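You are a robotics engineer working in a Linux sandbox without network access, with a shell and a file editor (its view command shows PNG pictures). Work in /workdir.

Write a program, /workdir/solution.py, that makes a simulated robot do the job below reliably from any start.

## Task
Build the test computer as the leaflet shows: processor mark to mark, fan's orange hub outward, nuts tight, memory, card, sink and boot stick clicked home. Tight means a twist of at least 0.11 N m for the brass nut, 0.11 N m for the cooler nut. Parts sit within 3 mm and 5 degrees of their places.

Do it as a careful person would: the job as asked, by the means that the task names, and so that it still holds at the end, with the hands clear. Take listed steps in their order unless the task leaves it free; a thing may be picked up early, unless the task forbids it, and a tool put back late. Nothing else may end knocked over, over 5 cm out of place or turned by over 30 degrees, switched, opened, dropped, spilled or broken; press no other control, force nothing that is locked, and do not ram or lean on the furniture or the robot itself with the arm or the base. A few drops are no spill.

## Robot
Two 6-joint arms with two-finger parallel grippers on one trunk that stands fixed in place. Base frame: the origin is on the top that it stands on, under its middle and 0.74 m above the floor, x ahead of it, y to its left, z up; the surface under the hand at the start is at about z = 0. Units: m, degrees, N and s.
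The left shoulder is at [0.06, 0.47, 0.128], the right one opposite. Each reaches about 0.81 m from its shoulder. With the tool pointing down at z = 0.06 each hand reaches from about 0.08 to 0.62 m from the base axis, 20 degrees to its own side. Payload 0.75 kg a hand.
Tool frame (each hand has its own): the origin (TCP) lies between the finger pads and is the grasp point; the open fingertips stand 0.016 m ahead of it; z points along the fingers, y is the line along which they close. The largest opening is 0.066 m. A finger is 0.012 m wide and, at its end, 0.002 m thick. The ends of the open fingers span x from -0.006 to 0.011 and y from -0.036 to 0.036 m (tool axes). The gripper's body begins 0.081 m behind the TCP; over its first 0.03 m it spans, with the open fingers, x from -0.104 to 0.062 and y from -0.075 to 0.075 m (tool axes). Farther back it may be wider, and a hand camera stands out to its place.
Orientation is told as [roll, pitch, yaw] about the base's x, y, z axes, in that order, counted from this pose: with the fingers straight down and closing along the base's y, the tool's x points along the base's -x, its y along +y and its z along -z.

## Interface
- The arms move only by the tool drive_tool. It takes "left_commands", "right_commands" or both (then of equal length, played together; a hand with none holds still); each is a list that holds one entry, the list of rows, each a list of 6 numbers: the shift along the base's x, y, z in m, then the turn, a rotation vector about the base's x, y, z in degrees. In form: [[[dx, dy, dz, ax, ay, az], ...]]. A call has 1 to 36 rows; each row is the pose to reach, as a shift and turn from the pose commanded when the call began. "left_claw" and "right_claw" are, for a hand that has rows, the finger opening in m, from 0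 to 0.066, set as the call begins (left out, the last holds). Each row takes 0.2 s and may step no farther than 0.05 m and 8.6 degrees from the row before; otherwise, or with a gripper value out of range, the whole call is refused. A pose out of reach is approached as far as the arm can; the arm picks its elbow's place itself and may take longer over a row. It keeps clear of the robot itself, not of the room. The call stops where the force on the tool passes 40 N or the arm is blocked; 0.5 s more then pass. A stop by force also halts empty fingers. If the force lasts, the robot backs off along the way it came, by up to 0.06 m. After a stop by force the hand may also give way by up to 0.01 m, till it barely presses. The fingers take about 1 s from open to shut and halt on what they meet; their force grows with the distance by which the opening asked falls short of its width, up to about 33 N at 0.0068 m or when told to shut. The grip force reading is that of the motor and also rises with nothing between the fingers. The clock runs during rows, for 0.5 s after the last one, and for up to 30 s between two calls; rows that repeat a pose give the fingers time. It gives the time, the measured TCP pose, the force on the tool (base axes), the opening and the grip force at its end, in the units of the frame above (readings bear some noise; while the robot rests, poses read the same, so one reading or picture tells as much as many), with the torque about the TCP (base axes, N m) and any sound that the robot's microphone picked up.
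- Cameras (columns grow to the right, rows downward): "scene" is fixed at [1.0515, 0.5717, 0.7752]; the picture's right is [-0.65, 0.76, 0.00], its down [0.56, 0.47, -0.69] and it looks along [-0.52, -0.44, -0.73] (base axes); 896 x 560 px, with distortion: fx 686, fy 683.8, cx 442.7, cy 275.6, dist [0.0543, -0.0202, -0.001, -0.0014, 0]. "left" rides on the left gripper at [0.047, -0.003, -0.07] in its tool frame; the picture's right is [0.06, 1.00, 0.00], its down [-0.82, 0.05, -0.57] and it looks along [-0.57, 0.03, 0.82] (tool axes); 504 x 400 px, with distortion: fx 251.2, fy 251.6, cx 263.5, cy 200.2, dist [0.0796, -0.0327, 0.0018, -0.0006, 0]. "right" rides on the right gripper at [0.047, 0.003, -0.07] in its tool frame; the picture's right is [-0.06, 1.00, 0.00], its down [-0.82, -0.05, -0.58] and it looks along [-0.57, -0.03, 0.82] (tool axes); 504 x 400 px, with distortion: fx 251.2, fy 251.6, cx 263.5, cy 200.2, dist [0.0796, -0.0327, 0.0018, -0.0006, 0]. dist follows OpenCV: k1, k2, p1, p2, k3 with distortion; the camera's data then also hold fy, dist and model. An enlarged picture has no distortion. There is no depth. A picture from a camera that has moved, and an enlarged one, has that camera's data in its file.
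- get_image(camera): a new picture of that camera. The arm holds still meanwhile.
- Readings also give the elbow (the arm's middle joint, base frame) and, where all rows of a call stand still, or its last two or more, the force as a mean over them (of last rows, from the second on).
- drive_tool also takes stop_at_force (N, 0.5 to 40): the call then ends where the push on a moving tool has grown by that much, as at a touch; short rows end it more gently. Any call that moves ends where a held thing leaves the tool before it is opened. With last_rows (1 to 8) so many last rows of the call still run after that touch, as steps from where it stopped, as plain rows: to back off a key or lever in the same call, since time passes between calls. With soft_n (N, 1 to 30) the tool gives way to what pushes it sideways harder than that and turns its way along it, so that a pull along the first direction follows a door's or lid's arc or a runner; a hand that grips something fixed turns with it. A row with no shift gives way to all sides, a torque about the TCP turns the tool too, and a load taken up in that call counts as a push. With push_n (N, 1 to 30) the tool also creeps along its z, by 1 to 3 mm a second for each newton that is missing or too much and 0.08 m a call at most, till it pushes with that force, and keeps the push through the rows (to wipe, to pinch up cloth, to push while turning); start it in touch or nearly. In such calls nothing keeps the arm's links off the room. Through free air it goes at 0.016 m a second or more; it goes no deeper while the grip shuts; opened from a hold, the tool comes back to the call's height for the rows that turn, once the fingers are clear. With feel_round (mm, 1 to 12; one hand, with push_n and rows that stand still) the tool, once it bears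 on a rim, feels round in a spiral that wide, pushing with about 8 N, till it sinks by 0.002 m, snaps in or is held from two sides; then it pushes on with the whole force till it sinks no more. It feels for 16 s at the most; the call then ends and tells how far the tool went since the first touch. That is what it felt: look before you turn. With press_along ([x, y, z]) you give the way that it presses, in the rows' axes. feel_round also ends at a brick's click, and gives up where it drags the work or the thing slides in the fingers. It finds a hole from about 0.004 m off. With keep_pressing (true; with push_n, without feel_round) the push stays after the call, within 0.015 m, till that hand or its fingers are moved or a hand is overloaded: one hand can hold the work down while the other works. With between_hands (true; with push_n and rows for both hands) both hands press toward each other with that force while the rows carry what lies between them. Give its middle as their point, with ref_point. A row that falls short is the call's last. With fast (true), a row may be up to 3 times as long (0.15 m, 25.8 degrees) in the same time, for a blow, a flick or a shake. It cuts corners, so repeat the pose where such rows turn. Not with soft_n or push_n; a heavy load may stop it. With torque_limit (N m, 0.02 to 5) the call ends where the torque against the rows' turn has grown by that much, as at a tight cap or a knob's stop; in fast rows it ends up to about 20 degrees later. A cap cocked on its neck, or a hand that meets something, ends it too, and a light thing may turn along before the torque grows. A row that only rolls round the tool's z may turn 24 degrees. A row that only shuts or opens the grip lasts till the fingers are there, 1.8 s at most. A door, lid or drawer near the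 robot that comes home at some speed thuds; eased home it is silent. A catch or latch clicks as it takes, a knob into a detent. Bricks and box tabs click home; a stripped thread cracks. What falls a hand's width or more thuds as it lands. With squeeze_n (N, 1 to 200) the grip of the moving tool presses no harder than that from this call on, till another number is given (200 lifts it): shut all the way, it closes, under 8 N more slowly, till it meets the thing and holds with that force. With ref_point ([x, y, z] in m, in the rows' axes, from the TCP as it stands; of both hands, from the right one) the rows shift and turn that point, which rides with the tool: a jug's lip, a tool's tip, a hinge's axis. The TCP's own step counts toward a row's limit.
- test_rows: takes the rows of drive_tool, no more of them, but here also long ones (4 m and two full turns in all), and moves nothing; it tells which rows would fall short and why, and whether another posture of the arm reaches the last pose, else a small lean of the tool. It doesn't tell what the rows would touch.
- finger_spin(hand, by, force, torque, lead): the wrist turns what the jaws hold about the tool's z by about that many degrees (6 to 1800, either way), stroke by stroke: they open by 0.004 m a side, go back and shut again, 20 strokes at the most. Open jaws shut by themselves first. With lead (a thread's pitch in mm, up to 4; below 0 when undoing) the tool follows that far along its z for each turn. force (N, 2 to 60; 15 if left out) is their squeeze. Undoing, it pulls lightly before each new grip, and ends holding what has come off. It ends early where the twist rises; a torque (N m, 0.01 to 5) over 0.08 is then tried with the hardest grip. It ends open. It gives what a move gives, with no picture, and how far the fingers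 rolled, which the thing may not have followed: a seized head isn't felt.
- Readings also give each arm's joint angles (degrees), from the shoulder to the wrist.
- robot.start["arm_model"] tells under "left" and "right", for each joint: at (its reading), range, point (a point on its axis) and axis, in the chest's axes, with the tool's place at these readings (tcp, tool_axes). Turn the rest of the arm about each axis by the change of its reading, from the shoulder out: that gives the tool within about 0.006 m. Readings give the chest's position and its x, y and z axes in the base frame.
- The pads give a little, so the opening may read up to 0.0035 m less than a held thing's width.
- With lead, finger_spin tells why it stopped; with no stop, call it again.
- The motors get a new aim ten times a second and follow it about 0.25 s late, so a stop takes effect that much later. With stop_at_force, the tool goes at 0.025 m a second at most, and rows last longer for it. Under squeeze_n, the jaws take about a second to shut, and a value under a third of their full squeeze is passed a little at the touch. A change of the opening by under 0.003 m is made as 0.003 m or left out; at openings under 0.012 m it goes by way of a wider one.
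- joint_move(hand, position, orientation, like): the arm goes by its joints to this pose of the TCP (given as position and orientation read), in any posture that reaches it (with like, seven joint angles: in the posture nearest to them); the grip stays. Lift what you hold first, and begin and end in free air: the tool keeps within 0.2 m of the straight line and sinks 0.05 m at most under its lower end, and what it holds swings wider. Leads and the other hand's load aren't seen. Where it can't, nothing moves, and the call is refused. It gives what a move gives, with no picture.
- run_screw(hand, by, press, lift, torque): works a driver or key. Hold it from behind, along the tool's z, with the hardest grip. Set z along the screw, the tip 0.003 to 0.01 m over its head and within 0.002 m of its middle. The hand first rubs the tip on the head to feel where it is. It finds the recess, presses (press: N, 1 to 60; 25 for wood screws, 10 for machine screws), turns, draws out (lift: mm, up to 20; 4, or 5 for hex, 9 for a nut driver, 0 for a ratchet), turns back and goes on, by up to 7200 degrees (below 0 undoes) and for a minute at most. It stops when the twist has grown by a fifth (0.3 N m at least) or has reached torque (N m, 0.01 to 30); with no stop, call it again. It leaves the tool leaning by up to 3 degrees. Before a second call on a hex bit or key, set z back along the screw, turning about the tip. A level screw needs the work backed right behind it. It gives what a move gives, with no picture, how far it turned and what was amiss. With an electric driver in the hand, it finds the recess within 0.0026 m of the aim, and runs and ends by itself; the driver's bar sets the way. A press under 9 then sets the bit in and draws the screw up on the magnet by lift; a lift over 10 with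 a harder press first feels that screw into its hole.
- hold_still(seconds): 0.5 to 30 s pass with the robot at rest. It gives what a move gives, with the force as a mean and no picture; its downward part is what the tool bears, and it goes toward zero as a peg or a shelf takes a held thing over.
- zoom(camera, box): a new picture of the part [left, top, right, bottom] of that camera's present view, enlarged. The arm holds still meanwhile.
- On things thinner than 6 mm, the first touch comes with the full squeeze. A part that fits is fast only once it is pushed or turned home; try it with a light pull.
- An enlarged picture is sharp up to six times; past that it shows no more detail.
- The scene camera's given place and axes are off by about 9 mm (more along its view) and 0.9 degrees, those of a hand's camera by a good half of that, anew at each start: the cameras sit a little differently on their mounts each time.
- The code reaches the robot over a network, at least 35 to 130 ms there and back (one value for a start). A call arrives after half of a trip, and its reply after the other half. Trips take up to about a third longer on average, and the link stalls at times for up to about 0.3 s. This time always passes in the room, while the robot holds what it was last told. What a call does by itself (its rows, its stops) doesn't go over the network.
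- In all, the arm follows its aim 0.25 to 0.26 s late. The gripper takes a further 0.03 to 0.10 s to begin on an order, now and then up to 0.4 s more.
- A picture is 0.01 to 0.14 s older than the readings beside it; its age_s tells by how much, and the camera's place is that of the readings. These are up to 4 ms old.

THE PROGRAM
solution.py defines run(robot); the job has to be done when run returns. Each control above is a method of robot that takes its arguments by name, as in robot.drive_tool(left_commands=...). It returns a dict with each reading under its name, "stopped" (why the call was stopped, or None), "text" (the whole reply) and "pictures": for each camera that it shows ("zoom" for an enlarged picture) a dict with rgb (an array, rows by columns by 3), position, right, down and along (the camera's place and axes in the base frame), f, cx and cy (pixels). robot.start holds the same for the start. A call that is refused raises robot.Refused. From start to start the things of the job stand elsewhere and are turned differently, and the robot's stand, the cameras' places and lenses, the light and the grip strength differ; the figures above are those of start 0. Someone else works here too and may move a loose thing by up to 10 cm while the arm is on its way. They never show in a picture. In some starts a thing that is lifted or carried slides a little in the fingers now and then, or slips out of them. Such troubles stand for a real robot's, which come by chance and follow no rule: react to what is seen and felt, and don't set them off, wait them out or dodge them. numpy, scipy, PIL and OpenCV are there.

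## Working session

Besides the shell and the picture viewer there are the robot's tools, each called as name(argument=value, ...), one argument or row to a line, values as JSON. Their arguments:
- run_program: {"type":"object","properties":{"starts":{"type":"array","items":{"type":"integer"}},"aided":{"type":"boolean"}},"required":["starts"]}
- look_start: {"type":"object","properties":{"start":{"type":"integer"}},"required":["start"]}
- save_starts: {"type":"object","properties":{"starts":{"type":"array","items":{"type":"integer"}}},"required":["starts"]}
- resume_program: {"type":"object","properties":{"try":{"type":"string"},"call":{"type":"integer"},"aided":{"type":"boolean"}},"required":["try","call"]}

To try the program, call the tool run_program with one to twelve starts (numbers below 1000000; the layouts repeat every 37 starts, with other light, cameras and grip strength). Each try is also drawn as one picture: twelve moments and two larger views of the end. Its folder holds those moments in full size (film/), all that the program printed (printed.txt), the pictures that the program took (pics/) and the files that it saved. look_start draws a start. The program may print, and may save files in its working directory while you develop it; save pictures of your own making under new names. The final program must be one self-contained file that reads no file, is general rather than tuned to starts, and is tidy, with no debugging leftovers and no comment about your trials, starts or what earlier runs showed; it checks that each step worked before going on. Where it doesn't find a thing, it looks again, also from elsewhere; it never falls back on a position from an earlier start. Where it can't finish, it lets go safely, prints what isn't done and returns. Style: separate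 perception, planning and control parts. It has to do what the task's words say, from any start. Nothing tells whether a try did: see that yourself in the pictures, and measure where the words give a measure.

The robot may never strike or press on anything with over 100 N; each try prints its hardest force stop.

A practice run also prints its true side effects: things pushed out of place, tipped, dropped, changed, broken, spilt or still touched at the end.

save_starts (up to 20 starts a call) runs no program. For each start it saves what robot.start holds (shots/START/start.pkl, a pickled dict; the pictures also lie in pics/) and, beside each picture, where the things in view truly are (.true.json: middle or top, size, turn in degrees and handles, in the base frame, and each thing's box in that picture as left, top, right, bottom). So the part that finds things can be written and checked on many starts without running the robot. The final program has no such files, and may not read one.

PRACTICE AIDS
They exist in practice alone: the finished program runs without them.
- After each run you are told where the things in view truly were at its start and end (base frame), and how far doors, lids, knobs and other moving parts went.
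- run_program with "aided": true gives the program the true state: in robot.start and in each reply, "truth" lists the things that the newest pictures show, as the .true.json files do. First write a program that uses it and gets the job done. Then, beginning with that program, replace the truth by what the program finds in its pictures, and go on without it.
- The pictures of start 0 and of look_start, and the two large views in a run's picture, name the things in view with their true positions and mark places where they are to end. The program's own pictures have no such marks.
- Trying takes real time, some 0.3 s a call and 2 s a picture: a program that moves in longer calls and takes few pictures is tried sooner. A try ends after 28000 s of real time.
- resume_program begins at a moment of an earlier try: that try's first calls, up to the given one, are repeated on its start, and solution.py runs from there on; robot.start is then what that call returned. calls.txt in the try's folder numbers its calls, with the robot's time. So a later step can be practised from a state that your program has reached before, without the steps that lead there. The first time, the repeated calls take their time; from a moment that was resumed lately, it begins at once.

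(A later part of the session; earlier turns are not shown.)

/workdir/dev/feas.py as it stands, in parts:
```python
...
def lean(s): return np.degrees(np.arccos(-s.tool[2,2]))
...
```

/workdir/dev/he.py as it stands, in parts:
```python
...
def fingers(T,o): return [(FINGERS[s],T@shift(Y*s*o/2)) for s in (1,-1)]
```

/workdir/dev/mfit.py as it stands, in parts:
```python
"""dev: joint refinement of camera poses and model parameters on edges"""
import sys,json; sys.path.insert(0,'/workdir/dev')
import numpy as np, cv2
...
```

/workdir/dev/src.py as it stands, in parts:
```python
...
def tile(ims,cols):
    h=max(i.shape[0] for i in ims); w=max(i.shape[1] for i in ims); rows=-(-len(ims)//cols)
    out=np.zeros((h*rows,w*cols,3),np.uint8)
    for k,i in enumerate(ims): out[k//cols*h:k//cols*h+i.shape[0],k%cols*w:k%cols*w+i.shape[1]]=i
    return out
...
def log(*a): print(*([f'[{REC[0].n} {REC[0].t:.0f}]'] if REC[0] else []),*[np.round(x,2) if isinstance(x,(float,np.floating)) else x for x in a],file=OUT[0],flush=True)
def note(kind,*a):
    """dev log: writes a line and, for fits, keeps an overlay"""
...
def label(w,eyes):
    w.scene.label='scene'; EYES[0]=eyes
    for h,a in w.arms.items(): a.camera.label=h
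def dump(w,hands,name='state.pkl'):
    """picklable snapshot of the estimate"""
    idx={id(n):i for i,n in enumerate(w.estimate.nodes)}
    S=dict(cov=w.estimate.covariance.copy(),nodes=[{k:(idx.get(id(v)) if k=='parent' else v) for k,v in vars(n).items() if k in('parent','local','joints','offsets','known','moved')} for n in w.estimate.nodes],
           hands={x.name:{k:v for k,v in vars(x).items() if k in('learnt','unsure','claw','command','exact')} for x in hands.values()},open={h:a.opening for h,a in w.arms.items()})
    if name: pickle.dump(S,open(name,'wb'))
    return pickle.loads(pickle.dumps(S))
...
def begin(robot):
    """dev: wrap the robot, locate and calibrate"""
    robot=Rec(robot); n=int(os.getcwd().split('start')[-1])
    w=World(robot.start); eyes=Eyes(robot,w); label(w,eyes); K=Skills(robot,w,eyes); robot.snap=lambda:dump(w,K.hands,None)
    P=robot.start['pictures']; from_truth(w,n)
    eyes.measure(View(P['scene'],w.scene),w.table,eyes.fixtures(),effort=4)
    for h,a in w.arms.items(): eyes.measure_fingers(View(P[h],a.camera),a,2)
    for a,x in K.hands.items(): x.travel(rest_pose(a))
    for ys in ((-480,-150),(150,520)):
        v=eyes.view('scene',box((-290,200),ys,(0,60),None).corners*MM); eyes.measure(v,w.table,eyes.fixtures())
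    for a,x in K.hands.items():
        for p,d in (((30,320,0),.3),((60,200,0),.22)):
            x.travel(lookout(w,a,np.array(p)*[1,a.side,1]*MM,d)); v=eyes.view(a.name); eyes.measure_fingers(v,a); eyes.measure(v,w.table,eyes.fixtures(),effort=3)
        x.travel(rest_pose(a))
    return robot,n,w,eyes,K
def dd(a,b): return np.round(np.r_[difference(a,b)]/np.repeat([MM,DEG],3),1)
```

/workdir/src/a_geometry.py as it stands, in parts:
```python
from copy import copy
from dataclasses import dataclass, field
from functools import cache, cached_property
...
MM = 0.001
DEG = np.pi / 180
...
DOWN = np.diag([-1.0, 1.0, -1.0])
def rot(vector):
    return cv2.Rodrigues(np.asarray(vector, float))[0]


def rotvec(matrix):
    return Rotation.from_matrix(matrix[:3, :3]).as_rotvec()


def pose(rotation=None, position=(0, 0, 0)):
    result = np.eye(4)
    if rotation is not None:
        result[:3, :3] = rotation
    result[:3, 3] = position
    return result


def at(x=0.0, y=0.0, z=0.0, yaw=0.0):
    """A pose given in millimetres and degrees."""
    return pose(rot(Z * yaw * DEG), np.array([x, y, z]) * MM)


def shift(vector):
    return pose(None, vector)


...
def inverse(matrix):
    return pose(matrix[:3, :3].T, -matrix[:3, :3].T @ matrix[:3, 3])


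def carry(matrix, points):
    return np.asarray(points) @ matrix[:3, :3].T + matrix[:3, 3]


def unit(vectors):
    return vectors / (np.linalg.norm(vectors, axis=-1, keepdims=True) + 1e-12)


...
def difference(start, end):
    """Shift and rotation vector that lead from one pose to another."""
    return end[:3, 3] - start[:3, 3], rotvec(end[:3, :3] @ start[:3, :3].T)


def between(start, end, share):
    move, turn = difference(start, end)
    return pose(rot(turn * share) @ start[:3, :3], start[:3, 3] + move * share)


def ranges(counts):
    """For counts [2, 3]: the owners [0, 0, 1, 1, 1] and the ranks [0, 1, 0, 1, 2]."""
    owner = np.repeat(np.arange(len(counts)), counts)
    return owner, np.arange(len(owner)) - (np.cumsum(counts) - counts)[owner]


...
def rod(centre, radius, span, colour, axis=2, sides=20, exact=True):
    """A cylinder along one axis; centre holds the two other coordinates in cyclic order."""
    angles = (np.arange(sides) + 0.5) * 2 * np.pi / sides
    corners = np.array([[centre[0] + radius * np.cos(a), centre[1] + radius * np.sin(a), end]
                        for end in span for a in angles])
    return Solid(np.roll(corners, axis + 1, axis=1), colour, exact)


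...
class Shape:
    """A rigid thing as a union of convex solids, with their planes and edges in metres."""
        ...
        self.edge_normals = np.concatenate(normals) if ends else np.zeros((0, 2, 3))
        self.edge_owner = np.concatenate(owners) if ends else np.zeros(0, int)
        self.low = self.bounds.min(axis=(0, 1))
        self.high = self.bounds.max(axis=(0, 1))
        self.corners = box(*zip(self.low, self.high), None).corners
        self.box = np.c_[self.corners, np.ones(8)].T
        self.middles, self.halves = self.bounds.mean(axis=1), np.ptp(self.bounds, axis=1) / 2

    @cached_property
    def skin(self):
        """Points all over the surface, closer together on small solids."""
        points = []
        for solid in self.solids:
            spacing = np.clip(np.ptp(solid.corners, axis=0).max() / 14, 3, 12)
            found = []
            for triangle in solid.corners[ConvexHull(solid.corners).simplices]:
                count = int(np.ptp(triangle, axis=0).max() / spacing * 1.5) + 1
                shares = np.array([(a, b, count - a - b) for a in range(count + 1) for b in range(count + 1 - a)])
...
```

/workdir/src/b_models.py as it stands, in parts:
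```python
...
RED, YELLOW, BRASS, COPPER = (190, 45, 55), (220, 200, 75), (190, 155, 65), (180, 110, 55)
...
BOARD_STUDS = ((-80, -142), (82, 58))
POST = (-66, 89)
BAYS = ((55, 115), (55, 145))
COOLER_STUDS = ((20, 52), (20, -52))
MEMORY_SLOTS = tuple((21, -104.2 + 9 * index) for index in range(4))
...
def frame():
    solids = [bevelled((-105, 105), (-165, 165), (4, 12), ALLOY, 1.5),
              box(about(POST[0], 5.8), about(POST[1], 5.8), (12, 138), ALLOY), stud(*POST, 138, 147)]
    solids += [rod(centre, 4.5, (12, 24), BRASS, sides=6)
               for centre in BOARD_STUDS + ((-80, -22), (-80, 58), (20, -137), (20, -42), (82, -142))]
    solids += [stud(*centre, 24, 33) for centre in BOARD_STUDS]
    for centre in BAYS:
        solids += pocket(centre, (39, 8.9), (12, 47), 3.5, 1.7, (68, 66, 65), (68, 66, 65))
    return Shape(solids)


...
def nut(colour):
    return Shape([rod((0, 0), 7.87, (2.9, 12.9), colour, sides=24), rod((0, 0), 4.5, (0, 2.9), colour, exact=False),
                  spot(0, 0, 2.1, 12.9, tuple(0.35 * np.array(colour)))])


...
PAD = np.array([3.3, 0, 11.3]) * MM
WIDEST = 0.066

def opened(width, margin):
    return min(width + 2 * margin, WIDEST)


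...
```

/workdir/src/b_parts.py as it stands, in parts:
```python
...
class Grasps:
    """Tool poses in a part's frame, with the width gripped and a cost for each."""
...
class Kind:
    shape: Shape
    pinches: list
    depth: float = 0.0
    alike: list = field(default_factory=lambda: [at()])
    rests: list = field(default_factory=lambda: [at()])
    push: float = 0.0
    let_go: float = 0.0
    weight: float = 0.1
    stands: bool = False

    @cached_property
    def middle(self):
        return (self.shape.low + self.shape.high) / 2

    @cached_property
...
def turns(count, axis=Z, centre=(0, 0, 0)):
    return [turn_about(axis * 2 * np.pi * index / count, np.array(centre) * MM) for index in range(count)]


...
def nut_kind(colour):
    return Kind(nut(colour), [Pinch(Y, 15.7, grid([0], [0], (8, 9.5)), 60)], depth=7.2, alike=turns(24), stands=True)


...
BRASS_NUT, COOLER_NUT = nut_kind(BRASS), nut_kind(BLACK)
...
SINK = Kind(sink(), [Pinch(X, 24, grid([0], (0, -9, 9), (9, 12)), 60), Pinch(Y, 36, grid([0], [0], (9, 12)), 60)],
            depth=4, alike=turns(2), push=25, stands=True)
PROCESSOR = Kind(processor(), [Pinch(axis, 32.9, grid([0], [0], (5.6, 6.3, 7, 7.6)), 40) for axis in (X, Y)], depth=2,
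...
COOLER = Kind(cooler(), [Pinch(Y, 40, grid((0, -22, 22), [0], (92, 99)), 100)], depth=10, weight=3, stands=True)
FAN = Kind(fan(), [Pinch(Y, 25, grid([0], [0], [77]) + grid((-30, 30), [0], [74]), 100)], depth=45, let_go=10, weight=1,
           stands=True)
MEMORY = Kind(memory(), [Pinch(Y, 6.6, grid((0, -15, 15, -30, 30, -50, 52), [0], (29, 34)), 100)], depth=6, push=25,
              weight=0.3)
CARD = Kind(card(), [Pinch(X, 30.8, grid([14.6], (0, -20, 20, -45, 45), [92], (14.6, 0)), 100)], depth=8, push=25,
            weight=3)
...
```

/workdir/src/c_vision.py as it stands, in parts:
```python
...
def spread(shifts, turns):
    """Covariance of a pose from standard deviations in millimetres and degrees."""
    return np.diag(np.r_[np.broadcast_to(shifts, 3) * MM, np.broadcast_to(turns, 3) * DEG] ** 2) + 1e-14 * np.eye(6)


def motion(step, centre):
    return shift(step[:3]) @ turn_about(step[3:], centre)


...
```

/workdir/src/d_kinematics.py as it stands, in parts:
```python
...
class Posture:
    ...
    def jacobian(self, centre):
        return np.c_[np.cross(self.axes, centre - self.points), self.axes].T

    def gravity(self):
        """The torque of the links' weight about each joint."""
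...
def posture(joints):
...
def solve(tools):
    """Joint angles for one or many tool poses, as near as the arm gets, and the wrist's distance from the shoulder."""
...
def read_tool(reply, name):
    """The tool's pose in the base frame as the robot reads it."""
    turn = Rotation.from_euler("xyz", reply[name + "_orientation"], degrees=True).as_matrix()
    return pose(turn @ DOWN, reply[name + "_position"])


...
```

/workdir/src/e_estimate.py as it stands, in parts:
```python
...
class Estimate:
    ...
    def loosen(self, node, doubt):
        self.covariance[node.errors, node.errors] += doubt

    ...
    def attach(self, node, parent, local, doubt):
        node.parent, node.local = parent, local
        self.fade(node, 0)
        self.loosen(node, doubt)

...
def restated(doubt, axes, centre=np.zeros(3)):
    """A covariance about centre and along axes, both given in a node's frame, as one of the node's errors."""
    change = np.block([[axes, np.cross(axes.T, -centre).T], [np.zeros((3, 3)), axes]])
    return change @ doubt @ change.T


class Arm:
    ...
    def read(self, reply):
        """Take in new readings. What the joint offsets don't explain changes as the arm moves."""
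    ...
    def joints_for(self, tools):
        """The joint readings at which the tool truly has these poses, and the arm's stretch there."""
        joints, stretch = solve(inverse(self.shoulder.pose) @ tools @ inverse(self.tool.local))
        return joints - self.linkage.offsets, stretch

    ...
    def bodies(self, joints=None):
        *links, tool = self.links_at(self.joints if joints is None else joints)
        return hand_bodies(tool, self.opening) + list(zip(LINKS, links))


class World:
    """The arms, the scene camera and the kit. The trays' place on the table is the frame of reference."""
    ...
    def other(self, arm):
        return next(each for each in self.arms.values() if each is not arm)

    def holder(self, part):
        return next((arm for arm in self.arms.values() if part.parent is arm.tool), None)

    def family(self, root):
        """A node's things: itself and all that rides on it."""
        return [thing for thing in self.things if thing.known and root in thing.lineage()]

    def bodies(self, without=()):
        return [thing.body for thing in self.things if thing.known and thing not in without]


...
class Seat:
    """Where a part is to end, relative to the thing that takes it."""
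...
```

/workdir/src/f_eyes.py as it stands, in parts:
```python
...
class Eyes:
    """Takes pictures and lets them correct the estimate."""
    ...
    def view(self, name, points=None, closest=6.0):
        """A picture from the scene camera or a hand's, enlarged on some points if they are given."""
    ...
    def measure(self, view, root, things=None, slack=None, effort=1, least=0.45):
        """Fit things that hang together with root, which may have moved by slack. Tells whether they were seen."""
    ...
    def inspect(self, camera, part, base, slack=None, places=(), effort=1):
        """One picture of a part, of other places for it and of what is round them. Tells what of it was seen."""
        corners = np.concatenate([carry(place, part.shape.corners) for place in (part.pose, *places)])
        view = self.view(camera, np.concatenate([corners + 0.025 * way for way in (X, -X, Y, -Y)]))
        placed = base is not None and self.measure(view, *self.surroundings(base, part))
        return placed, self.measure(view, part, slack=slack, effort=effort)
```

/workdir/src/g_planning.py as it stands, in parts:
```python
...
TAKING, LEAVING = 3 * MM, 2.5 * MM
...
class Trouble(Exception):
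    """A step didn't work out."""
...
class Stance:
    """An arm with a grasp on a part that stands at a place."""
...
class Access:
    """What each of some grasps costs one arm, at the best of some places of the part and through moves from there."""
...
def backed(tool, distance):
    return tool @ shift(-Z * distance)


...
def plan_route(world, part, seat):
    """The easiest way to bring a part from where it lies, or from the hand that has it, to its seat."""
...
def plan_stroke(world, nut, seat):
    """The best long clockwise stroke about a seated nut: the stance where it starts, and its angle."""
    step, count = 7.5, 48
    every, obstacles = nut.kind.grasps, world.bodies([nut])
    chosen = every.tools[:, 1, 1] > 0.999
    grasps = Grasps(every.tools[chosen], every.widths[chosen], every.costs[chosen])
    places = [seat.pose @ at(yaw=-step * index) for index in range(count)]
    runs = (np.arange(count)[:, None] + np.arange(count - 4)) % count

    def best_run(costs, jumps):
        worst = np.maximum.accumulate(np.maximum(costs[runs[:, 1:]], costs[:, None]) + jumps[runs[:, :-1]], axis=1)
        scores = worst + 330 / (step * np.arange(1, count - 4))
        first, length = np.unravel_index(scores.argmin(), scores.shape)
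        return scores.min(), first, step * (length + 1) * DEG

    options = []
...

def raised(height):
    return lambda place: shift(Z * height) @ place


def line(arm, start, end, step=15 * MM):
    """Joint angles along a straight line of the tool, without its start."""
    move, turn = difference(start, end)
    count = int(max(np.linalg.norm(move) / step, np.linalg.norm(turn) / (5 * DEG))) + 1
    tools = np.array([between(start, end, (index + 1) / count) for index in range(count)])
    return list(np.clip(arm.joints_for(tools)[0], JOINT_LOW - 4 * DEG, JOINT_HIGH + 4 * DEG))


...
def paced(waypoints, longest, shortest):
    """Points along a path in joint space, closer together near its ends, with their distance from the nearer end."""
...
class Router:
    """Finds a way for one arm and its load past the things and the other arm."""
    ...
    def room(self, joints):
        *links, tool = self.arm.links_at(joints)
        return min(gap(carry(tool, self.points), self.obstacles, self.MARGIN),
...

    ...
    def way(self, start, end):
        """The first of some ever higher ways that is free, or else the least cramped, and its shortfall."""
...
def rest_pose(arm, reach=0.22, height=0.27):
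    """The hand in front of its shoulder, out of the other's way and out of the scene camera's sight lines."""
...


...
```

```bash
cd /workdir && cat > src/h_control.py <<'EOF'
# ======================================================================================
# Control: moving the soft, sticky joints to where they are wanted
# ======================================================================================

SAG = np.radians([0, -0.115, -0.115, -0.8, -0.7, 0])
DEAD_BAND = np.radians([0.28, 0.33, 0.52, 0.15, 0.13, 0.3])
DEAD_BAND_PER_LOAD = np.radians([0, 0.035, 0, 0, 0, 0])
STIFFNESS = np.array([100, 310, 350, 70, 80, 14])
ROW_SCATTER = spread(1.0, 0.12)
JOINT_SCATTER = np.radians([0.04, 0.04, 0.06, 0.1, 0.1, 0.1])
JOINT_SETS = np.array(list(product((False, True), repeat=6)))[1:]
MOST_ROWS, LONGEST_ROW, WIDEST_TURN = 36, 0.049, 8.4 * DEG
EVEN = np.array([1, 1, 1, 0.03, 0.03, 0.03])


class Dropped(Trouble):
    """The fingers have lost what they held."""


class Hand:
    """Drives one arm. It aims each joint past its goal by the joint's sag and friction, which it learns as it goes."""

    def __init__(self, robot, world, arm):
        self.robot, self.world, self.arm, self.name = robot, world, arm, arm.name
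        self.learnt = np.zeros((6, 2))
        self.unsure = np.tile(np.diag(np.radians([0.15, 0.1]) ** 2), (6, 1, 1))
        self.reply, self.heard = robot.start, ""
        self.load, self.held_width = 0.0, None
        self._lose_track()

    @property
    def tool(self):
        return self.arm.tool.pose

    @property
    def force(self):
        return self.world.stand.pose[:3, :3] @ self.reply[self.name + "_force"]

    @property
    def twist(self):
        """The torque on the wrist about the fingers."""
        return read_tool(self.reply, self.name)[:3, 2] @ self.reply[self.name + "_torque"]

    def lead(self, joints, heading):
        """How far the motors must aim past the joints to keep them there, or to move them on in the heading."""
        now = posture(joints)
        weight = now.gravity()
        band = DEAD_BAND + DEAD_BAND_PER_LOAD * np.abs(weight) + self.learnt[:, 1]
        return SAG * weight + self.load * now.jacobian(now.tool[:3, 3])[2] / STIFFNESS + self.learnt[:, 0] + heading * band

    def _learn(self, aim, heading, drift, scatter):
        self.unsure += np.diag([drift, 0.015 * DEG]) ** 2
        miss = aim - self.arm.joints - self.lead(self.arm.joints, heading)
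        for joint in np.flatnonzero((heading != 0) & (np.abs(miss) < 1.2 * DEG)):
            row = np.array([1, heading[joint]])
            cross = self.unsure[joint] @ row
            gain = cross / (row @ cross + scatter[joint] ** 2)
            self.learnt[joint] += gain * miss[joint]
            self.unsure[joint] -= np.outer(gain, cross)

    def _row_scatter(self):
        now = posture(self.arm.joints)
        back = np.linalg.pinv(now.jacobian(now.tool[:3, 3]))
        return np.sqrt(np.diag(back @ ROW_SCATTER @ back.T))

    def _pose_for(self, aim):
        return self.arm.nominal @ posture(aim).tool

    def _at_ease(self):
        """The commanded pose under which the arm stays where it is and presses on nothing."""
        return self._pose_for(self.arm.joints + self.lead(self.arm.joints, 0))

    def _lose_track(self):
        """After a call that moved the commanded pose by itself, guess it from the readings."""
        self.command, self.exact = self._at_ease(), False

    def _call(self, name, **arguments):
        self.reply = getattr(self.robot, name)(**arguments)
        self.heard += "".join(text for text in self.reply["text"].splitlines() if text.startswith("heard"))
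        for arm in self.world.arms.values():
            arm.read(self.reply)
        done = not self.reply["stopped"] and "out of reach" not in self.reply["text"]
        if not done:
            self._lose_track()
        if self.held_width is not None and self.arm.opening < self.held_width - max(1.2 * MM, 0.2 * self.held_width):
            self.load, self.held_width = 0.0, None
            raise Dropped(f"it slipped out of the {self.name} hand")
        return done

    def _jump(self, command):
        """Set the commanded pose outright, which is more exact than rows. Tells whether the robot took the order."""
        angles = Rotation.from_matrix(command[:3, :3] @ DOWN).as_euler("xyz", degrees=True)
        before = self.command, self.exact
        self.command, self.exact = command, True
        try:
            self._call("joint_move", hand=self.name, position=command[:3, 3].tolist(), orientation=angles.tolist(),
                       like=list(self.reply[self.name + "_joint angles"]))
        except self.robot.Refused as refusal:
            note("REFUSED", str(refusal))
            self.command, self.exact = before
            return False
        return True

    def play(self, commands, claw=None, **options):
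        """Run through commanded poses, a row for each. Tells whether all of them were run."""
        rows = [self.command]
        for command in commands:
            start = rows[-1]
            move, turn = difference(start, command)
            count = int(max(np.linalg.norm(move) / LONGEST_ROW, np.linalg.norm(turn) / WIDEST_TURN)) + 1
            rows += [between(start, command, (index + 1) / count) for index in range(count)]
        if claw is not None:
            options[self.name + "_claw"] = float(np.clip(claw, 0, WIDEST))
        for first in range(1, len(rows), MOST_ROWS):
            batch = rows[first:first + MOST_ROWS]
            steps = [np.r_[move, turn / DEG].tolist() for move, turn in (difference(self.command, row) for row in batch)]
            self.command = batch[-1]
            if not self._call("drive_tool", **{self.name + "_commands": [steps]}, **options):
                return False
        return True

    def follow(self, waypoints, claw=None, longest=44 * MM, shortest=8 * MM, free=True, before=0, after=0):
        """Go along a path in joint space that begins where the arm is, with some still rows before and after."""
        expected, commands = self.arm.joints, [self._at_ease()] * before
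        for joints in paced([self.arm.joints] + list(waypoints), longest, shortest)[0]:
            heading = np.sign(joints - expected) * (np.abs(joints - expected) > 0.06 * DEG)
            expected = np.where(heading != 0, joints, expected)
            aim = expected + self.lead(expected, heading)
            commands.append(self._pose_for(aim))
        done = self.play(commands + commands[-1:] * after, claw)
        if done and free and self.exact:
            self._learn(aim, heading, 0.1 * DEG, self._row_scatter())
        return done

    def slide(self, target, claw=None, **options):
        """Move the tool along a straight line."""
        return self.follow(line(self.arm, self.tool, target), claw, **options)

    def travel(self, target, claw=None):
        """Bring the tool to a pose by a free way."""
        for _ in range(3):
            router = Router(self.world, self.arm, max(self.arm.opening, claw or 0))
            waypoints, shortfall = router.way(self.arm.joints, self.arm.joints_for(target)[0])
            if shortfall > router.MARGIN:
                raise Trouble(f"no free way for the {self.name} arm")
            note("travel", self.name, len(waypoints), shortfall / MM) if shortfall > 0 else None
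            done = self.follow(waypoints[1:], claw)
            if not self.exact:
                self._jump(self._at_ease())
            if done or np.linalg.norm(self.miss(target) * EVEN) < 8 * MM:
                return
        raise Trouble(f"the {self.name} arm is blocked")

    def miss(self, target, focus=None):
        """The shift at focus and the turn that are left to the target."""
        focus = self.tool[:3, 3] if focus is None else focus
        change = target @ inverse(self.tool)
        return np.r_[carry(change, focus) - focus, rotvec(change)]

    def nudge(self, target, focus=None, weights=EVEN, push=None):
        """A short step toward the target with as few joints as will do, since each joint that moves adds scatter.
        With push, a force at focus, the motors lean on as far as it takes to exert it there."""
        focus = self.tool[:3, 3] if focus is None else focus
        effect = self.arm.linkage.effect(focus)
        weighted, wanted = effect * weights[:, None], self.miss(target, focus) * weights
        whole = self.arm.joints_for(target)[0] - self.arm.joints
        if 0.5 * DEG < np.abs(whole).max() < 25 * DEG and np.linalg.norm(wanted) > 4 * MM:
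            wanted = weighted @ whole
        columns = weighted[None] * JOINT_SETS[:, None]
        steps = np.linalg.solve(columns.transpose(0, 2, 1) @ columns + 0.004 ** 2 * np.eye(6),
                                (wanted @ columns)[..., None])[..., 0]
        costs = ((steps @ weighted.T - wanted) ** 2).sum(axis=1) + JOINT_SETS @ ((weighted * JOINT_SCATTER) ** 2).sum(axis=0)
        step = steps[(costs + 0.01 ** 2 * (steps ** 2).sum(axis=1)).argmin()]
        strain = np.zeros(6) if push is None else effect[:3].T @ push / STIFFNESS
        aim = self.arm.joints + step + strain + self.lead(self.arm.joints + step, np.sign(step))
        exact = self._jump(self._pose_for(aim))
        if not exact:
            self.play([self._pose_for(aim)])
        if self.exact and push is None:
            self._learn(aim, np.sign(step), 0.02 * DEG, JOINT_SCATTER if exact else self._row_scatter())

    def settle(self, target, tolerance, focus=None, weights=EVEN, tries=5):
        """Nudge until the readings show the tool near enough to the target; tells the miss that is left."""
        for attempt in range(tries + 1):
            left = np.linalg.norm(self.miss(target, focus) * weights)
            if left < tolerance * (1 + 0.15 * attempt) or attempt == tries:
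                return left
            self.nudge(target, focus, weights)

    def haul(self, target, tries=8):
        """Drag what the fingers hold over the table, pulling ever harder until it has come to the target."""
        pull = np.zeros(2)
        for _ in range(tries):
            miss = self.miss(target)[:2]
            if np.linalg.norm(miss) < 3 * MM:
                return
            effect = self.arm.linkage.effect(self.tool[:3, 3])[:2]
            more = 0.7 * np.linalg.solve(effect / STIFFNESS @ effect.T, miss)
            pull += more * min(1, 5 / np.linalg.norm(more))
            self.nudge(target, push=np.r_[pull, 0])
            note("haul", pull, self.miss(target)[:3] / MM, self.force)

    def shut(self):
        """Close the fingers and tell how far apart they stay."""
        self.play([self._at_ease()], 0)
        return self.arm.opening

    def open(self, opening):
        self.load, self.held_width = 0.0, None
        self.play([self._at_ease()], opening)
EOF
cat > src/i_skills.py <<'EOF'
# ======================================================================================
# Control: taking, passing, setting in, pressing and screwing
# ======================================================================================

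GRIPPED = spread((0.7, 0.4, 0.7), (1.2, 2.0, 1.2))
SLIPPED = spread((0.4, 0.1, 0.4), (0.3, 1.0, 0.3))
SLID = spread((4, 0.3, 4), (1, 7, 1))
JOSTLED = spread((0.5, 0.5, 0.05), (0.02, 0.02, 0.2))
LET_GO = spread(0.8, 1.2)
ASTRAY = spread((3, 3, 2), (4, 4, 6))
PECKS = [(0, 0), (0, 0)] + [(radius * np.cos(turn), radius * np.sin(turn)) for radius, count in ((0.7, 4), (1.3, 6))
                            for turn in 2 * np.pi * (np.arange(count) + radius) / count]
THREAD_PITCH = 0.7 * MM


class Missing(Trouble):
    """A part isn't where it was thought to be."""


def weights_for(kind, height=1.0):
    """How much the shifts and turns of a part's foot matter as it is set in."""
    half = (kind.shape.high - kind.shape.low) / 2
    tilts = np.maximum(0.5 * half[1::-1], 0.02)
    return np.r_[1, 1, height, tilts, 0.008 if len(kind.alike) > 4 else half[:2].max()]


class Skills:
    def __init__(self, robot, world, eyes):
        self.world, self.eyes, self.estimate = world, eyes, world.estimate
        self.hands = {arm: Hand(robot, world, arm) for arm in world.arms.values()}

    def rest(self, arm):
        if np.linalg.norm(arm.tool.pose[:3, 3] - rest_pose(arm)[:3, 3]) > 0.03:
            self.hands[arm].travel(rest_pose(arm))

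    def use(self, arm):
        """An arm's hand, once the other arm has made room."""
        self.rest(self.world.other(arm))
        return self.hands[arm]

    def in_hand(self, part, doubt):
        """A covariance given at the pads and in the tool's axes, as one of a held part's errors."""
        tool = inverse(part.local)
        return restated(doubt, tool[:3, :3], carry(tool, PAD))

    def tool_for(self, part, place):
        return place @ inverse(part.local)

    def grip(self, hand, part, stance):
        """Shut the fingers on a part. They centre it and square it."""
        opening = hand.shut()
        note("grip", part.name, opening / MM, stance.width / MM, hand.reply[hand.name + "_grip_force"])
        if not max(stance.width - 4 * MM, MM) < opening < stance.width + 5 * MM:
            hand.open(opened(stance.width, TAKING))
            hand.slide(backed(hand.tool, 0.03))
            raise Missing(f"the fingers missed the {part.name}")
        off = inverse(hand.tool) @ part.pose @ stance.grasp
        step = np.r_[carry(off, PAD) - PAD, rotvec(off)] * [1, 0, 1, 0, 1, 0]
        self.estimate.attach(part, hand.arm.tool, motion(step, PAD) @ inverse(stance.grasp), spread(0, 0))
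        self.estimate.loosen(part, self.in_hand(part, GRIPPED))
        hand.load, hand.held_width, part.moved = part.kind.weight, opening, True

    def check_held(self, hand, part):
        """See how a part sits in the hand."""
        for camera, slack, effort in ((hand.name, SLIPPED, 2), (hand.name, SLID, 3), ("scene", SLID, 3)):
            if self.eyes.inspect(camera, part, None, self.in_hand(part, slack), effort=effort)[1]:
                return
        note("UNSEEN in hand", part.name)

    def straddle(self, hand, part, stance):
        """Bring the open fingers round a part from above."""
        top = carry(part.pose, part.shape.corners)[:, 2].max()
        rise = min(max(top - carry(stance.tool, PAD)[2], 0), 0.025) + 7 * MM
        hand.travel(raised(rise + 9 * MM)(stance.tool), opened(stance.width, TAKING))
        if not self.eyes.confirm(hand.name, part):
            raise Missing(f"the {part.name} isn't where it was")
        target = part.pose @ stance.grasp
        hand.settle(raised(rise)(target), 1.2 * MM, weights=EVEN * [1, 1, 0.4, 1, 1, 1])
        hand.nudge(raised(MM)(target))
        left = hand.settle(target, 0.5 * MM, carry(target, PAD), tries=3)
        note("at grasp", left / MM, hand.force)

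    def take(self, part, stance):
        hand = self.use(stance.arm)
        self.straddle(hand, part, stance)
        self.grip(hand, part, stance)
        hand.slide(raised(0.03)(hand.tool))
        note("lifted", hand.force, hand.arm.opening / MM)
        self.check_held(hand, part)

    def pass_over(self, part, giving, taking):
        """One hand holds a part out and the other takes it."""
        giver, taker = self.use(giving.arm), self.hands[taking.arm]
        giver.travel(self.tool_for(part, giving.place))
        self.check_held(giver, part)
        taker.travel(backed(part.pose @ taking.grasp, 0.04), opened(taking.width, TAKING))
        for distance in (0.02, 0.0):
            self.eyes.inspect(taker.name, part, None, effort=2)
            target = backed(part.pose @ taking.grasp, distance)
            left = taker.settle(target, 0.8 * MM, carry(target, PAD))
            note("meet", left / MM, taker.force, giver.force)
        self.grip(taker, part, taking)
        giver.open(opened(giving.width, LEAVING))
        giver.slide(backed(giver.tool, 0.05))
        self.check_held(taker, part)

    def offset(self, part, seat):
        """How far a part's foot is from its seat."""
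        return part.pose[:3, 3] - seat.pose[:3, 3]

    def sight(self, hand, part, seat, cameras=2):
        """Look from the hand and from the scene camera how a held part stands to its seat."""
        self.estimate.loosen(self.world.frame, JOSTLED)
        self.estimate.loosen(part, self.in_hand(part, SLIPPED))
        seen = np.array([self.eyes.inspect(camera, part, seat.base, places=[seat.pose])
                         for camera in (hand.name, "scene")[:cameras]])
        if not seen[:, 1].any():
            self.check_held(hand, part)
        note("sight", seen.ravel() * 1, dd(seat.pose, part.pose))
        return seen[:, 0].any()

    def lower(self, hand, part, seat, height, force, aside=np.zeros(3)):
        """Go down to a height above the seat, or press with a force on what is met before."""
        target = self.tool_for(part, shift(aside + Z * height) @ seat.pose)
        hand.nudge(target, part.pose[:3, 3], weights_for(part.kind), -Z * force)
        note("lower", height / MM, force, dd(seat.pose, part.pose), hand.force)
        return self.offset(part, seat)[2]

    def hover(self, hand, part, seat, height, aside=np.zeros(3), tolerance=0.3 * MM):
        place = shift(aside + Z * height) @ seat.pose
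        return hand.settle(self.tool_for(part, place), tolerance, place[:3, 3], weights_for(part.kind, 0.3))

    def let_go(self, hand, part, base, width):
        self.estimate.attach(part, base, inverse(base.pose) @ part.pose, LET_GO)
        hand.open(opened(width, LEAVING))
        hand.slide(raised(0.028)(hand.tool))

    def set_down(self, part, stance):
        """Stand a held part on the frame or on the board for a while."""
        hand, frame = self.use(stance.arm), self.world.frame
        base = self.world.board if self.world.board.parent is frame else frame
        seat = Seat(base, inverse(base.pose) @ stance.place)
        hand.travel(self.tool_for(part, raised(14 * MM)(seat.pose)))
        self.sight(hand, part, seat, 1)
        self.hover(hand, part, seat, 3 * MM, tolerance=MM)
        self.lower(hand, part, seat, -0.5 * MM, 1.5)
        self.let_go(hand, part, base, stance.width)
        self.estimate.attach(part, base, upright(part.local, seat.local), LET_GO)

    def enter(self, hand, part, seat):
        """Feel a held part into the mouth of its seat, trying ever farther round the place that the cameras give."""
        entry = part.kind.depth * MM
        inside = entry - min(2.5 * MM, 0.6 * entry)
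        for attempt, peck in enumerate(PECKS):
            aside = np.r_[peck, 0] * MM
            if attempt in (1, 6):
                self.sight(hand, part, seat)
            left = self.hover(hand, part, seat, entry + 1.5 * MM, aside)
            note("peck", attempt, left / MM)
            for force in (1, 5):
                if self.lower(hand, part, seat, max(entry - 4 * MM, -MM), force, aside) < inside:
                    return
            hand.nudge(self.tool_for(part, shift(aside + Z * (entry + 2.5 * MM)) @ seat.pose))
        raise Trouble(f"the {part.name} doesn't go into its place")

    def set_in(self, part, seat, stance):
        """Put a held part into its seat and let go of it. Tells whether it clicked."""
        hand, kind = self.use(stance.arm), part.kind
        entry, bottom, aside = kind.depth * MM, kind.let_go * MM, seat.pose[:3, :3] @ kind.aside * MM
        hand.travel(self.tool_for(part, shift(aside + Z * (entry + 14 * MM)) @ seat.pose))
        if not self.sight(hand, part, seat):
            raise Trouble(f"the place for the {part.name} isn't seen")
        self.hover(hand, part, seat, entry + 4 * MM, aside / 3, MM)
        self.sight(hand, part, seat)
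        self.enter(hand, part, seat)
        hand.heard = ""
        for _ in range(3):
            if self.offset(part, seat)[2] > bottom + 4 * MM:
                self.lower(hand, part, seat, bottom + 2 * MM, 2)
        self.lower(hand, part, seat, bottom - 0.5 * MM, 0 if kind.let_go else 4)
        clicked = kind.clicks and self.push_home(hand, part.pose[:3, 3], 24)
        self.let_go(hand, part, seat.base, stance.width)
        return clicked

    def push_home(self, hand, point, most):
        """Push straight down ever harder until a click is heard, or the hand sinks because something slides."""
        start = hand.tool
        for force in range(8, most + 1, 4):
            if "snap" in hand.heard or "click" in hand.heard or start[2, 3] - hand.tool[2, 3] > 5 * MM:
                break
            hand.nudge(raised(hand.tool[2, 3] - start[2, 3] - MM)(start), point, push=-Z * force)
            note("push", force, dd(start, hand.tool), hand.force)
        return "snap" in hand.heard or "click" in hand.heard

    def press(self, part, stance):
        """Press a part home with the tips of the shut fingers. Tells whether it clicked."""
        hand = self.use(stance.arm)
        hand.travel(raised(14 * MM)(stance.tool), 0)
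        self.eyes.confirm(hand.name, part)
        target = part.pose @ stance.grasp
        hand.settle(raised(2.5 * MM)(target), 0.6 * MM)
        hand.heard = ""
        hand.nudge(raised(-MM)(target), push=-3 * Z)
        clicked = self.push_home(hand, carry(hand.tool, PAD), 36 if part.kind.clicks else 8)
        hand.slide(raised(0.025)(hand.tool))
        return clicked

    def screw(self, nut, seat, stance, angle):
        """Run a nut down its stud stroke by stroke, and go on until the hardest grip slips on it."""
        hand = self.use(stance.arm)
        turned = inverse(seat.pose) @ stance.place
        height = self.offset(nut, seat)[2]
        self.estimate.attach(nut, seat.base, raised(height)(seat.local @ turned), spread((0.3, 0.3, 0.5), 0.5))
        self.straddle(hand, nut, replace(stance, place=nut.pose))
        strokes = int(np.ceil(400 * DEG / angle))
        free, slips = [], 0
        for batch in range(14):
            start = height
            for stroke in range(strokes):
                twist = self.stroke(hand, nut, stance, angle, height < 1.2 * MM)
                firm = height < 1.2 * MM and len(free) > 2 and twist - np.median(free) > 0.07 * -stance.tool[2, 2]
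                slips = slips + 1 if firm else 0
                free += [] if height < 1.2 * MM else [twist]
                note("stroke", height / MM, twist, firm, hand.force)
                height = max(height - THREAD_PITCH * angle / (360 * DEG), 0)
                nut.local = raised(height)(seat.local @ turned)
                if slips * angle > 90 * DEG and slips >= 3:
                    break
                self.stroke_back(hand, nut, stance, angle)
            self.estimate.attach(nut, seat.base, nut.local, spread((0.3, 0.3, 0.7), 0.5))
            if slips * angle > 90 * DEG and slips >= 3:
                hand.open(opened(stance.width, LEAVING))
                hand.slide(raised(0.028)(hand.tool))
                return
            if not self.eyes.confirm(hand.name, nut, spread(0, 0)):
                hand.slide(raised(0.028)(hand.tool))
                raise Missing(f"the {nut.name} isn't on its stud")
            height = self.offset(nut, seat)[2]
            note("NUT", start / MM, height / MM, dd(seat.pose, nut.pose))
            nut.local = raised(height)(seat.local @ turned)
        hand.slide(raised(0.028)(hand.tool))
        raise Trouble(f"the {nut.name} doesn't come tight")

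    def arc(self, nut, stance, angle):
        tools = [nut.pose @ pose(rot(-Z * turn)) @ stance.grasp for turn in np.linspace(0, angle, int(angle / (7 * DEG)) + 2)]
        return np.array(tools)

    def stroke(self, hand, nut, stance, angle, late):
        """Grip and turn clockwise; tells the twist on the wrist at the end."""
        path = hand.arm.joints_for(raised(-0.7 * MM)(self.arc(nut, stance, angle)))[0]
        hand.follow(path, stance.width - 9 * MM, shortest=44 * MM, free=False, before=1, after=2 if late else 0)
        if hand.arm.opening < stance.width - 4 * MM:
            hand.open(opened(stance.width, LEAVING))
            hand.slide(raised(0.028)(hand.tool))
            raise Missing(f"the {nut.name} isn't on its stud")
        return -hand.twist

    def stroke_back(self, hand, nut, stance, angle):
        path = hand.arm.joints_for(self.arc(nut, stance, angle)[::-1])[0]
        hand.follow(path, opened(stance.width, LEAVING), shortest=44 * MM, before=2)

    def drag_frame(self, stance, move):
        """Pull the frame over the table by one of its standoffs."""
        hand, frame = self.use(stance.arm), self.world.frame
        hand.travel(raised(0.025)(stance.tool), opened(stance.width, 2 * TAKING))
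        self.eyes.measure(self.eyes.view(hand.name), frame, slack=JOSTLED)
        target = frame.pose @ stance.grasp
        hand.settle(target, MM)
        hand.shut()
        start = hand.tool[:3, 3]
        hand.haul(shift(move) @ hand.tool)
        frame.local = shift((hand.tool[:3, 3] - start) * [1, 1, 0]) @ frame.local
        hand.open(opened(stance.width, 2 * TAKING))
        hand.slide(raised(0.04)(hand.tool))
        self.estimate.loosen(frame, restated(spread((2, 2, 0.05), (0.02, 0.02, 2)), np.eye(3), carry(stance.grasp, PAD)))
        for camera in ("scene", hand.name):
            self.eyes.measure(self.eyes.view(camera, carry(frame.pose, frame.shape.corners)), frame, effort=3)
        note("frame", dd(at(), frame.local))
EOF
cat > src/j_job.py <<'EOF'
# ======================================================================================
# The job, step by step as the leaflet shows it
# ======================================================================================


class Job:
    def __init__(self, robot):
        self.world = World(robot.start)
        self.eyes = Eyes(robot, self.world)
        self.skills = Skills(robot, self.world, self.eyes)

    def steps(self):
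        world = self.world
        frame, board = world.frame, world.board
        return ([(board, Seat(frame, at(0, -42, 25.6)))]
                + [(nut, Seat(frame, at(*spot, 25.6))) for nut, spot in zip(world.brass_nuts, BOARD_STUDS)]
                + [(world.coin, Seat(board, at(83, -5, 1.5))), (world.sink, Seat(board, at(79, 45, 1.15))),
                   (world.processor, Seat(board, at(20, 0, 2.75))), (world.contact_frame, Seat(board, at(20, 0, 0))),
                   (world.cooler, Seat(board, at(20, 0, 7.4)))]
                + [(nut, Seat(board, at(*spot, 18.4))) for nut, spot in zip(world.cooler_nuts, COOLER_STUDS)]
                + [(world.fan, Seat(world.cooler, at(0, -33, 27)))]
                + [(stick, Seat(board, at(*MEMORY_SLOTS[slot], 1.5))) for stick, slot in zip(world.memory, (2, 0))]
                + [(world.card, Seat(board, at(-80, 20, 2))), (world.brass_nuts[2], Seat(frame, at(*POST, 139.6))),
                   (world.boot_stick, Seat(board, at(83, -45.5, 2)))]
                + [(drive, Seat(frame, at(*bay, 14))) for drive, bay in zip(world.drives, BAYS)])

    def bring(self, part, seat):
        """Carry a part to its seat, by way of the other hand or of a place to stand if need be."""
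        world, skills = self.world, self.skills
        for _ in range(5):
            route = plan_route(world, part, seat)
            note("ROUTE", part.name, [(s.arm.name[0], round(s.cost), round(np.degrees(np.arccos(-s.tool[2, 2])))) for s in route.stances], route.in_air)
            first, second, last = route.stances[0], route.stances[1], route.stances[-1]
            if not world.holder(part):
                skills.take(part, first)
            if route.in_air:
                skills.pass_over(part, second, route.stances[2])
            elif last is not second:
                skills.set_down(part, second)
                continue
            seat = Seat(seat.base, inverse(seat.base.pose) @ last.place)
            return seat, skills.set_in(part, seat, last)
        raise Trouble(f"the {part.name} doesn't get nearer to its place")

    def mount(self, part, seat):
        world, skills = self.world, self.skills
        seat, clicked = self.bring(part, seat)
        arm = min(world.arms.values(), key=lambda arm: np.linalg.norm(arm.tool.pose[:3, 3] - part.middle))
        for camera in (arm.name, "scene"):
            self.eyes.confirm(camera, part, spread(0, 0))
        note("PLACED", part.name, clicked, dd(seat.pose, part.pose))
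        if part.kind.clicks and not clicked:
            clicked = skills.press(part, plan_press(world, part))
            self.eyes.confirm("scene", part, LET_GO)
            note("PRESSED", part.name, clicked, dd(seat.pose, part.pose))
        if part.kind.screws:
            stance, angle = plan_stroke(world, part, seat)
            note("STROKE", stance.arm.name, angle / DEG, np.degrees(np.arccos(-stance.tool[2, 2])))
            skills.screw(part, seat, stance, angle)
            for camera in (stance.arm.name, "scene"):
                self.eyes.confirm(camera, part, spread(0, 0))
            note("SCREWED", part.name, dd(seat.pose, part.pose))
EOF
python3 - <<'EOF'
p='/workdir/src/a_geometry.py'; s=open(p).read()
s=s.replace("from dataclasses import dataclass, field","from dataclasses import dataclass, field, replace")
s=s.replace('''def ranges(counts):''','''def upright(place, model):
    """A pose at the height and tilt of a model pose, with the position and heading of another."""
    move, turn = difference(model, place)
    return pose(rot(Z * turn[2]) @ model[:3, :3], model[:3, 3] + move * [1, 1, 0])


def ranges(counts):''')
open(p,'w').write(s)
p='/workdir/src/b_models.py'; s=open(p).read()
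s=s.replace("    return min(width + 2 * margin, WIDEST)","    return float(np.clip(width + 2 * margin, NARROWEST, WIDEST))")
s=s.replace("WIDEST = 0.066","TIP = np.array([[-1.3, 0, 15.3], [8.4, 0, 15.3]]) * MM\nNARROWEST, WIDEST = 0.0122, 0.066")
s=s.replace('''BAYS = ((55''','''STANDOFFS = ((-80, -22), (-80, 58), (20, -137), (20, -42), (82, -142))
BAYS = ((55''')
s=s.replace('''    solids += [rod(centre, 4.5, (12, 24), BRASS, sides=6)
               for centre in BOARD_STUDS + ((-80, -22), (-80, 58), (20, -137), (20, -42), (82, -142))]''','''    solids += [rod(centre, 4.5, (12, 24), BRASS, sides=6) for centre in BOARD_STUDS + STANDOFFS]''')
open(p,'w').write(s)
p='/workdir/src/b_parts.py'; s=open(p).read()
s=s.replace('''    push: float = 0.0
''','''    clicks: bool = False
    screws: bool = False
    crown: tuple = (0, 0)
    aside: tuple = (0, 0, 0)
''')
s=s.replace("depth=7.2, alike=turns(24), stands=True)","depth=7.2, alike=turns(24), stands=True,\n                screws=True)")
s=s.replace("push=25, stands","clicks=True, stands").replace("depth=6, push=25","depth=6, clicks=True").replace("depth=8, push=25","depth=8, clicks=True, crown=(4, 20)").replace("push=20","clicks=True")
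s=s.replace("depth=45, let_go=10, weight=1,\n           stands=True)","depth=45, let_go=10, weight=1,\n           aside=(0, -6, 0), stands=True)")
s=s.replace("crown=(4, 20)","crown=(4, 0)")
open(p,'w').write(s)
p='/workdir/src/f_eyes.py'; s=open(p).read()
s+='''
    def confirm(self, camera, part, slack=World.RESTING):
        """Whether a part that no hand holds is seen about where it is thought to be."""
        self.estimate.loosen(self.world.frame, JOSTLED)
        return self.inspect(camera, part, part.parent, slack)[1] or self.inspect(camera, part, part.parent, ASTRAY, effort=3)[1]
'''
open(p,'w').write(s)
p='/workdir/src/g_planning.py'; s=open(p).read()
s=s.replace('''def raised(height):''','''def best_stance(world, kind, grasps, place, moves, obstacles, margin):
    best = Stance(None, None, 0, None, np.inf)
    for arm in world.arms.values():
        access = Access(arm, kind, grasps, [place], moves, obstacles, margin)
        bounds = access.least
        for index in np.argsort(bounds):
            if bounds[index] >= best.cost:
                break
            best = min(best, access.stance(index), key=lambda stance: stance.cost)
    if best.arm is None:
        raise Trouble("no room for the hand")
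    return best


def hand_axes(leans):
    """Orientations of a hand that closes along a level line."""
    return [rot(Z * yaw * DEG) @ rot(Y * lean * DEG) @ DOWN for yaw, lean in product(range(0, 360, 15), leans)]


def plan_press(world, part):
    """The stance in which the tips of the shut fingers touch the top of a seated part."""
    crown = np.r_[np.array(part.kind.crown) * MM, 0]
    corners = np.concatenate([solid.corners for solid in part.shape.solids if np.ptp(solid.corners[:, 2]) > 5]) * MM
    crown[2] = part.kind.shape.height_over(crown[:2])
    tools = [pose(axes, crown - (TIP @ axes.T)[(TIP @ axes[2]).argmin()]) for axes in hand_axes(np.arange(-45, 46, 10))]
    grasps = Grasps(np.array(tools), np.zeros(len(tools)), np.zeros(len(tools)), dict.fromkeys(range(len(tools)), True))
    return best_stance(world, replace(part.kind, weight=0), grasps, part.pose, [raised(-2 * MM), raised(0.02)],
                       world.bodies([part]), 0)


def plan_drag(world):
    """How to pull the frame a little nearer to the middle between the arms: a stance and the move, or None."""
    x, y = carry(inverse(world.stand.pose), world.frame.pose[:3, 3])[:2]
    wanted = np.array([np.clip(0.41 - x, -0.035, 0), np.clip(-0.01 - y, -0.019, 0.019), 0])
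    if wanted[0] > -0.02:
        return None
    standoff = max(np.array(STANDOFFS) * MM, key=lambda spot: unit(spot - [0.005, 0.01]) @ wanted[:2])
    tools = [pose(axes, np.r_[standoff, 0.0205] - axes @ PAD) for axes in hand_axes(np.arange(-30, 31, 10))]
    grasps = Grasps(np.array(tools), np.full(len(tools), 8.5 * MM), np.zeros(len(tools)),
                    dict.fromkeys(range(len(tools)), True))
    moves = [raised(0), lambda place: shift(wanted) @ place]
    obstacles = world.bodies([world.frame]) + [(Shape(world.frame.shape.solids[1:3]), world.frame.pose)]
    return best_stance(world, replace(BRASS_NUT, weight=0), grasps, world.frame.pose, moves, obstacles, 2 * TAKING), wanted


def raised(height):''')
s=s.replace('''    corners = np.concatenate([solid.corners for solid in part.shape.solids if np.ptp(solid.corners[:, 2]) > 5]) * MM
    crown[2] = part.kind.shape.height_over(crown[:2])
''','''    crown[2] = part.shape.top_near(crown[:2])
''')
s=s.replace("runs = (np.arange(count)[:, None] + np.arange(count - 4)) % count","runs = (np.arange(count)[:, None] + np.arange(25)) % count")
s=s.replace("np.arange(1, count - 4))","np.arange(1, 25))")
open(p,'w').write(s)
p='/workdir/src/a_geometry.py'; s=open(p).read()
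s=s.replace('''    @cached_property
    def skin(self):''','''    def top_near(self, point):
        """The height of the highest solid within a fingertip of a point of the ground plan."""
        near = (np.abs(self.middles[:, :2] - point) < self.halves[:, :2] + 2 * MM).all(axis=1)
        return (self.middles + self.halves)[near, 2].max()

    @cached_property
    def skin(self):''')
open(p,'w').write(s)
p='/workdir/dev/src.py'; s=open(p).read()
s=s.replace("    w=World(robot.start); eyes=Eyes(robot,w); label(w,eyes); K=Skills(robot,w,eyes); robot.snap","    J=Job(robot); w,eyes,K=J.world,J.eyes,J.skills; label(w,eyes); robot.snap")
s=s.replace("return robot,n,w,eyes,K","return robot,n,J").replace("'learnt','unsure','claw','command','exact'","'learnt','unsure','load','held_width','command','exact'")
open(p,'w').write(s)
EOF
cat > solution.py <<'EOF'
import sys,os,traceback; sys.path.insert(0,'/workdir/dev')
from src import *
PLAN={2:[0,3,4,5,6],39:[0,11,12,13,15],76:[0,7,9,10,16],8:[-1,0,1,17]}
def run(robot):
    robot,n,J=begin(robot); w,K=J.world,J.skills; S=J.steps()
    for i in PLAN[n]:
        try:
            if i<0:
                s,m=plan_drag(w); log('DRAG',s.arm.name,m/MM); K.drag_frame(s,m); continue
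            log('=====',i,S[i][0].name); J.mount(*S[i])
        except Exception as e:
            log('FAILED',traceback.format_exc()[-400:]); print(i,repr(e))
            if not isinstance(e,Trouble): return
            for a,x in K.hands.items():
                for t in w.family(a.tool): w.estimate.attach(t,w.table,t.pose,LET_GO); t.known=False; x.open(a.opening+.006); x.slide(raised(.03)(x.tool))
EOF
cat > /tmp/t.py <<'EOF'
from feas import *
for f in ((450,-60),(450,40),(500,40),(500,-10),(400,-60)):
    w=World(start(0)); w.stand.local=at(-f[0],-f[1]); r=plan_drag(w)
    if r: s,m=r; print(f,s.arm.name,s.cost,lean(s),carry(s.tool,PAD)/MM,m/MM)
w=World(start(0)); w.stand.local=at(-450,60); w.frame.local=at(-35,19)
for n,th,seat in steps(w):
    th.parent,th.local=seat.base,seat.local
    if th.kind.clicks or n in('fan','coin','dr1'): s=plan_press(w,th); print(n,s.arm.name,round(s.cost,1),round(lean(s)),carry(s.grasp,TIP)/MM)
EOF
./py /tmp/t.py
```

```text
(450, -60) right 7.1102571247383635 29.999999999999993 [-80.   58.   20.5] [-35.  19.   0.]
(450, 40) right 1.9329524976450192 19.999999999999993 [-80.  -22.   20.5] [-35. -19.   0.]
(500, 40) right 2.757487393786808 29.999999999999993 [-80.  -22.   20.5] [-35. -19.   0.]
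(500, -10) right 2.1519808556102973 29.999999999999993 [-80.  -22.   20.5] [-35.   0.   0.]
coin right 2.0 25 [[ 0.    0.   19.95]
 [ 4.4   7.61 24.05]]
sink right 2.7 35 [[ 0.    0.   17.  ]
 [ 2.06  7.68 22.56]]
fan right 1.7 15 [[ 0.    0.   79.66]
 [ 9.05  2.43 82.17]]
mem2 right 1.1 15 [[ 0.    0.   40.  ]
 [ 0.    9.37 42.51]]
mem0 right 1.0 5 [[ 8.37  4.83 40.85]
 [ 0.    0.   40.  ]]
card right 1.4 15 [[  4.     0.   105.1 ]
 [  4.     9.37 107.61]]
boot right 3.3 35 [[ 0.    0.   45.4 ]
 [-2.06  7.68 50.96]]
dr1 left 2.2 25 [[  0.     0.   100.  ]
 [  4.4   -7.61 104.1 ]]
```

```bash
cd /workdir && wc -l src/*.py
./py -c "from src import *; print('ok')"
```

```text
   216 src/a_geometry.py
   217 src/b_models.py
   109 src/b_parts.py
   353 src/c_vision.py
    77 src/d_kinematics.py
   222 src/e_estimate.py
    90 src/f_eyes.py
   457 src/g_planning.py
   210 src/h_control.py
   278 src/i_skills.py
    62 src/j_job.py
  2291 total
ok
```

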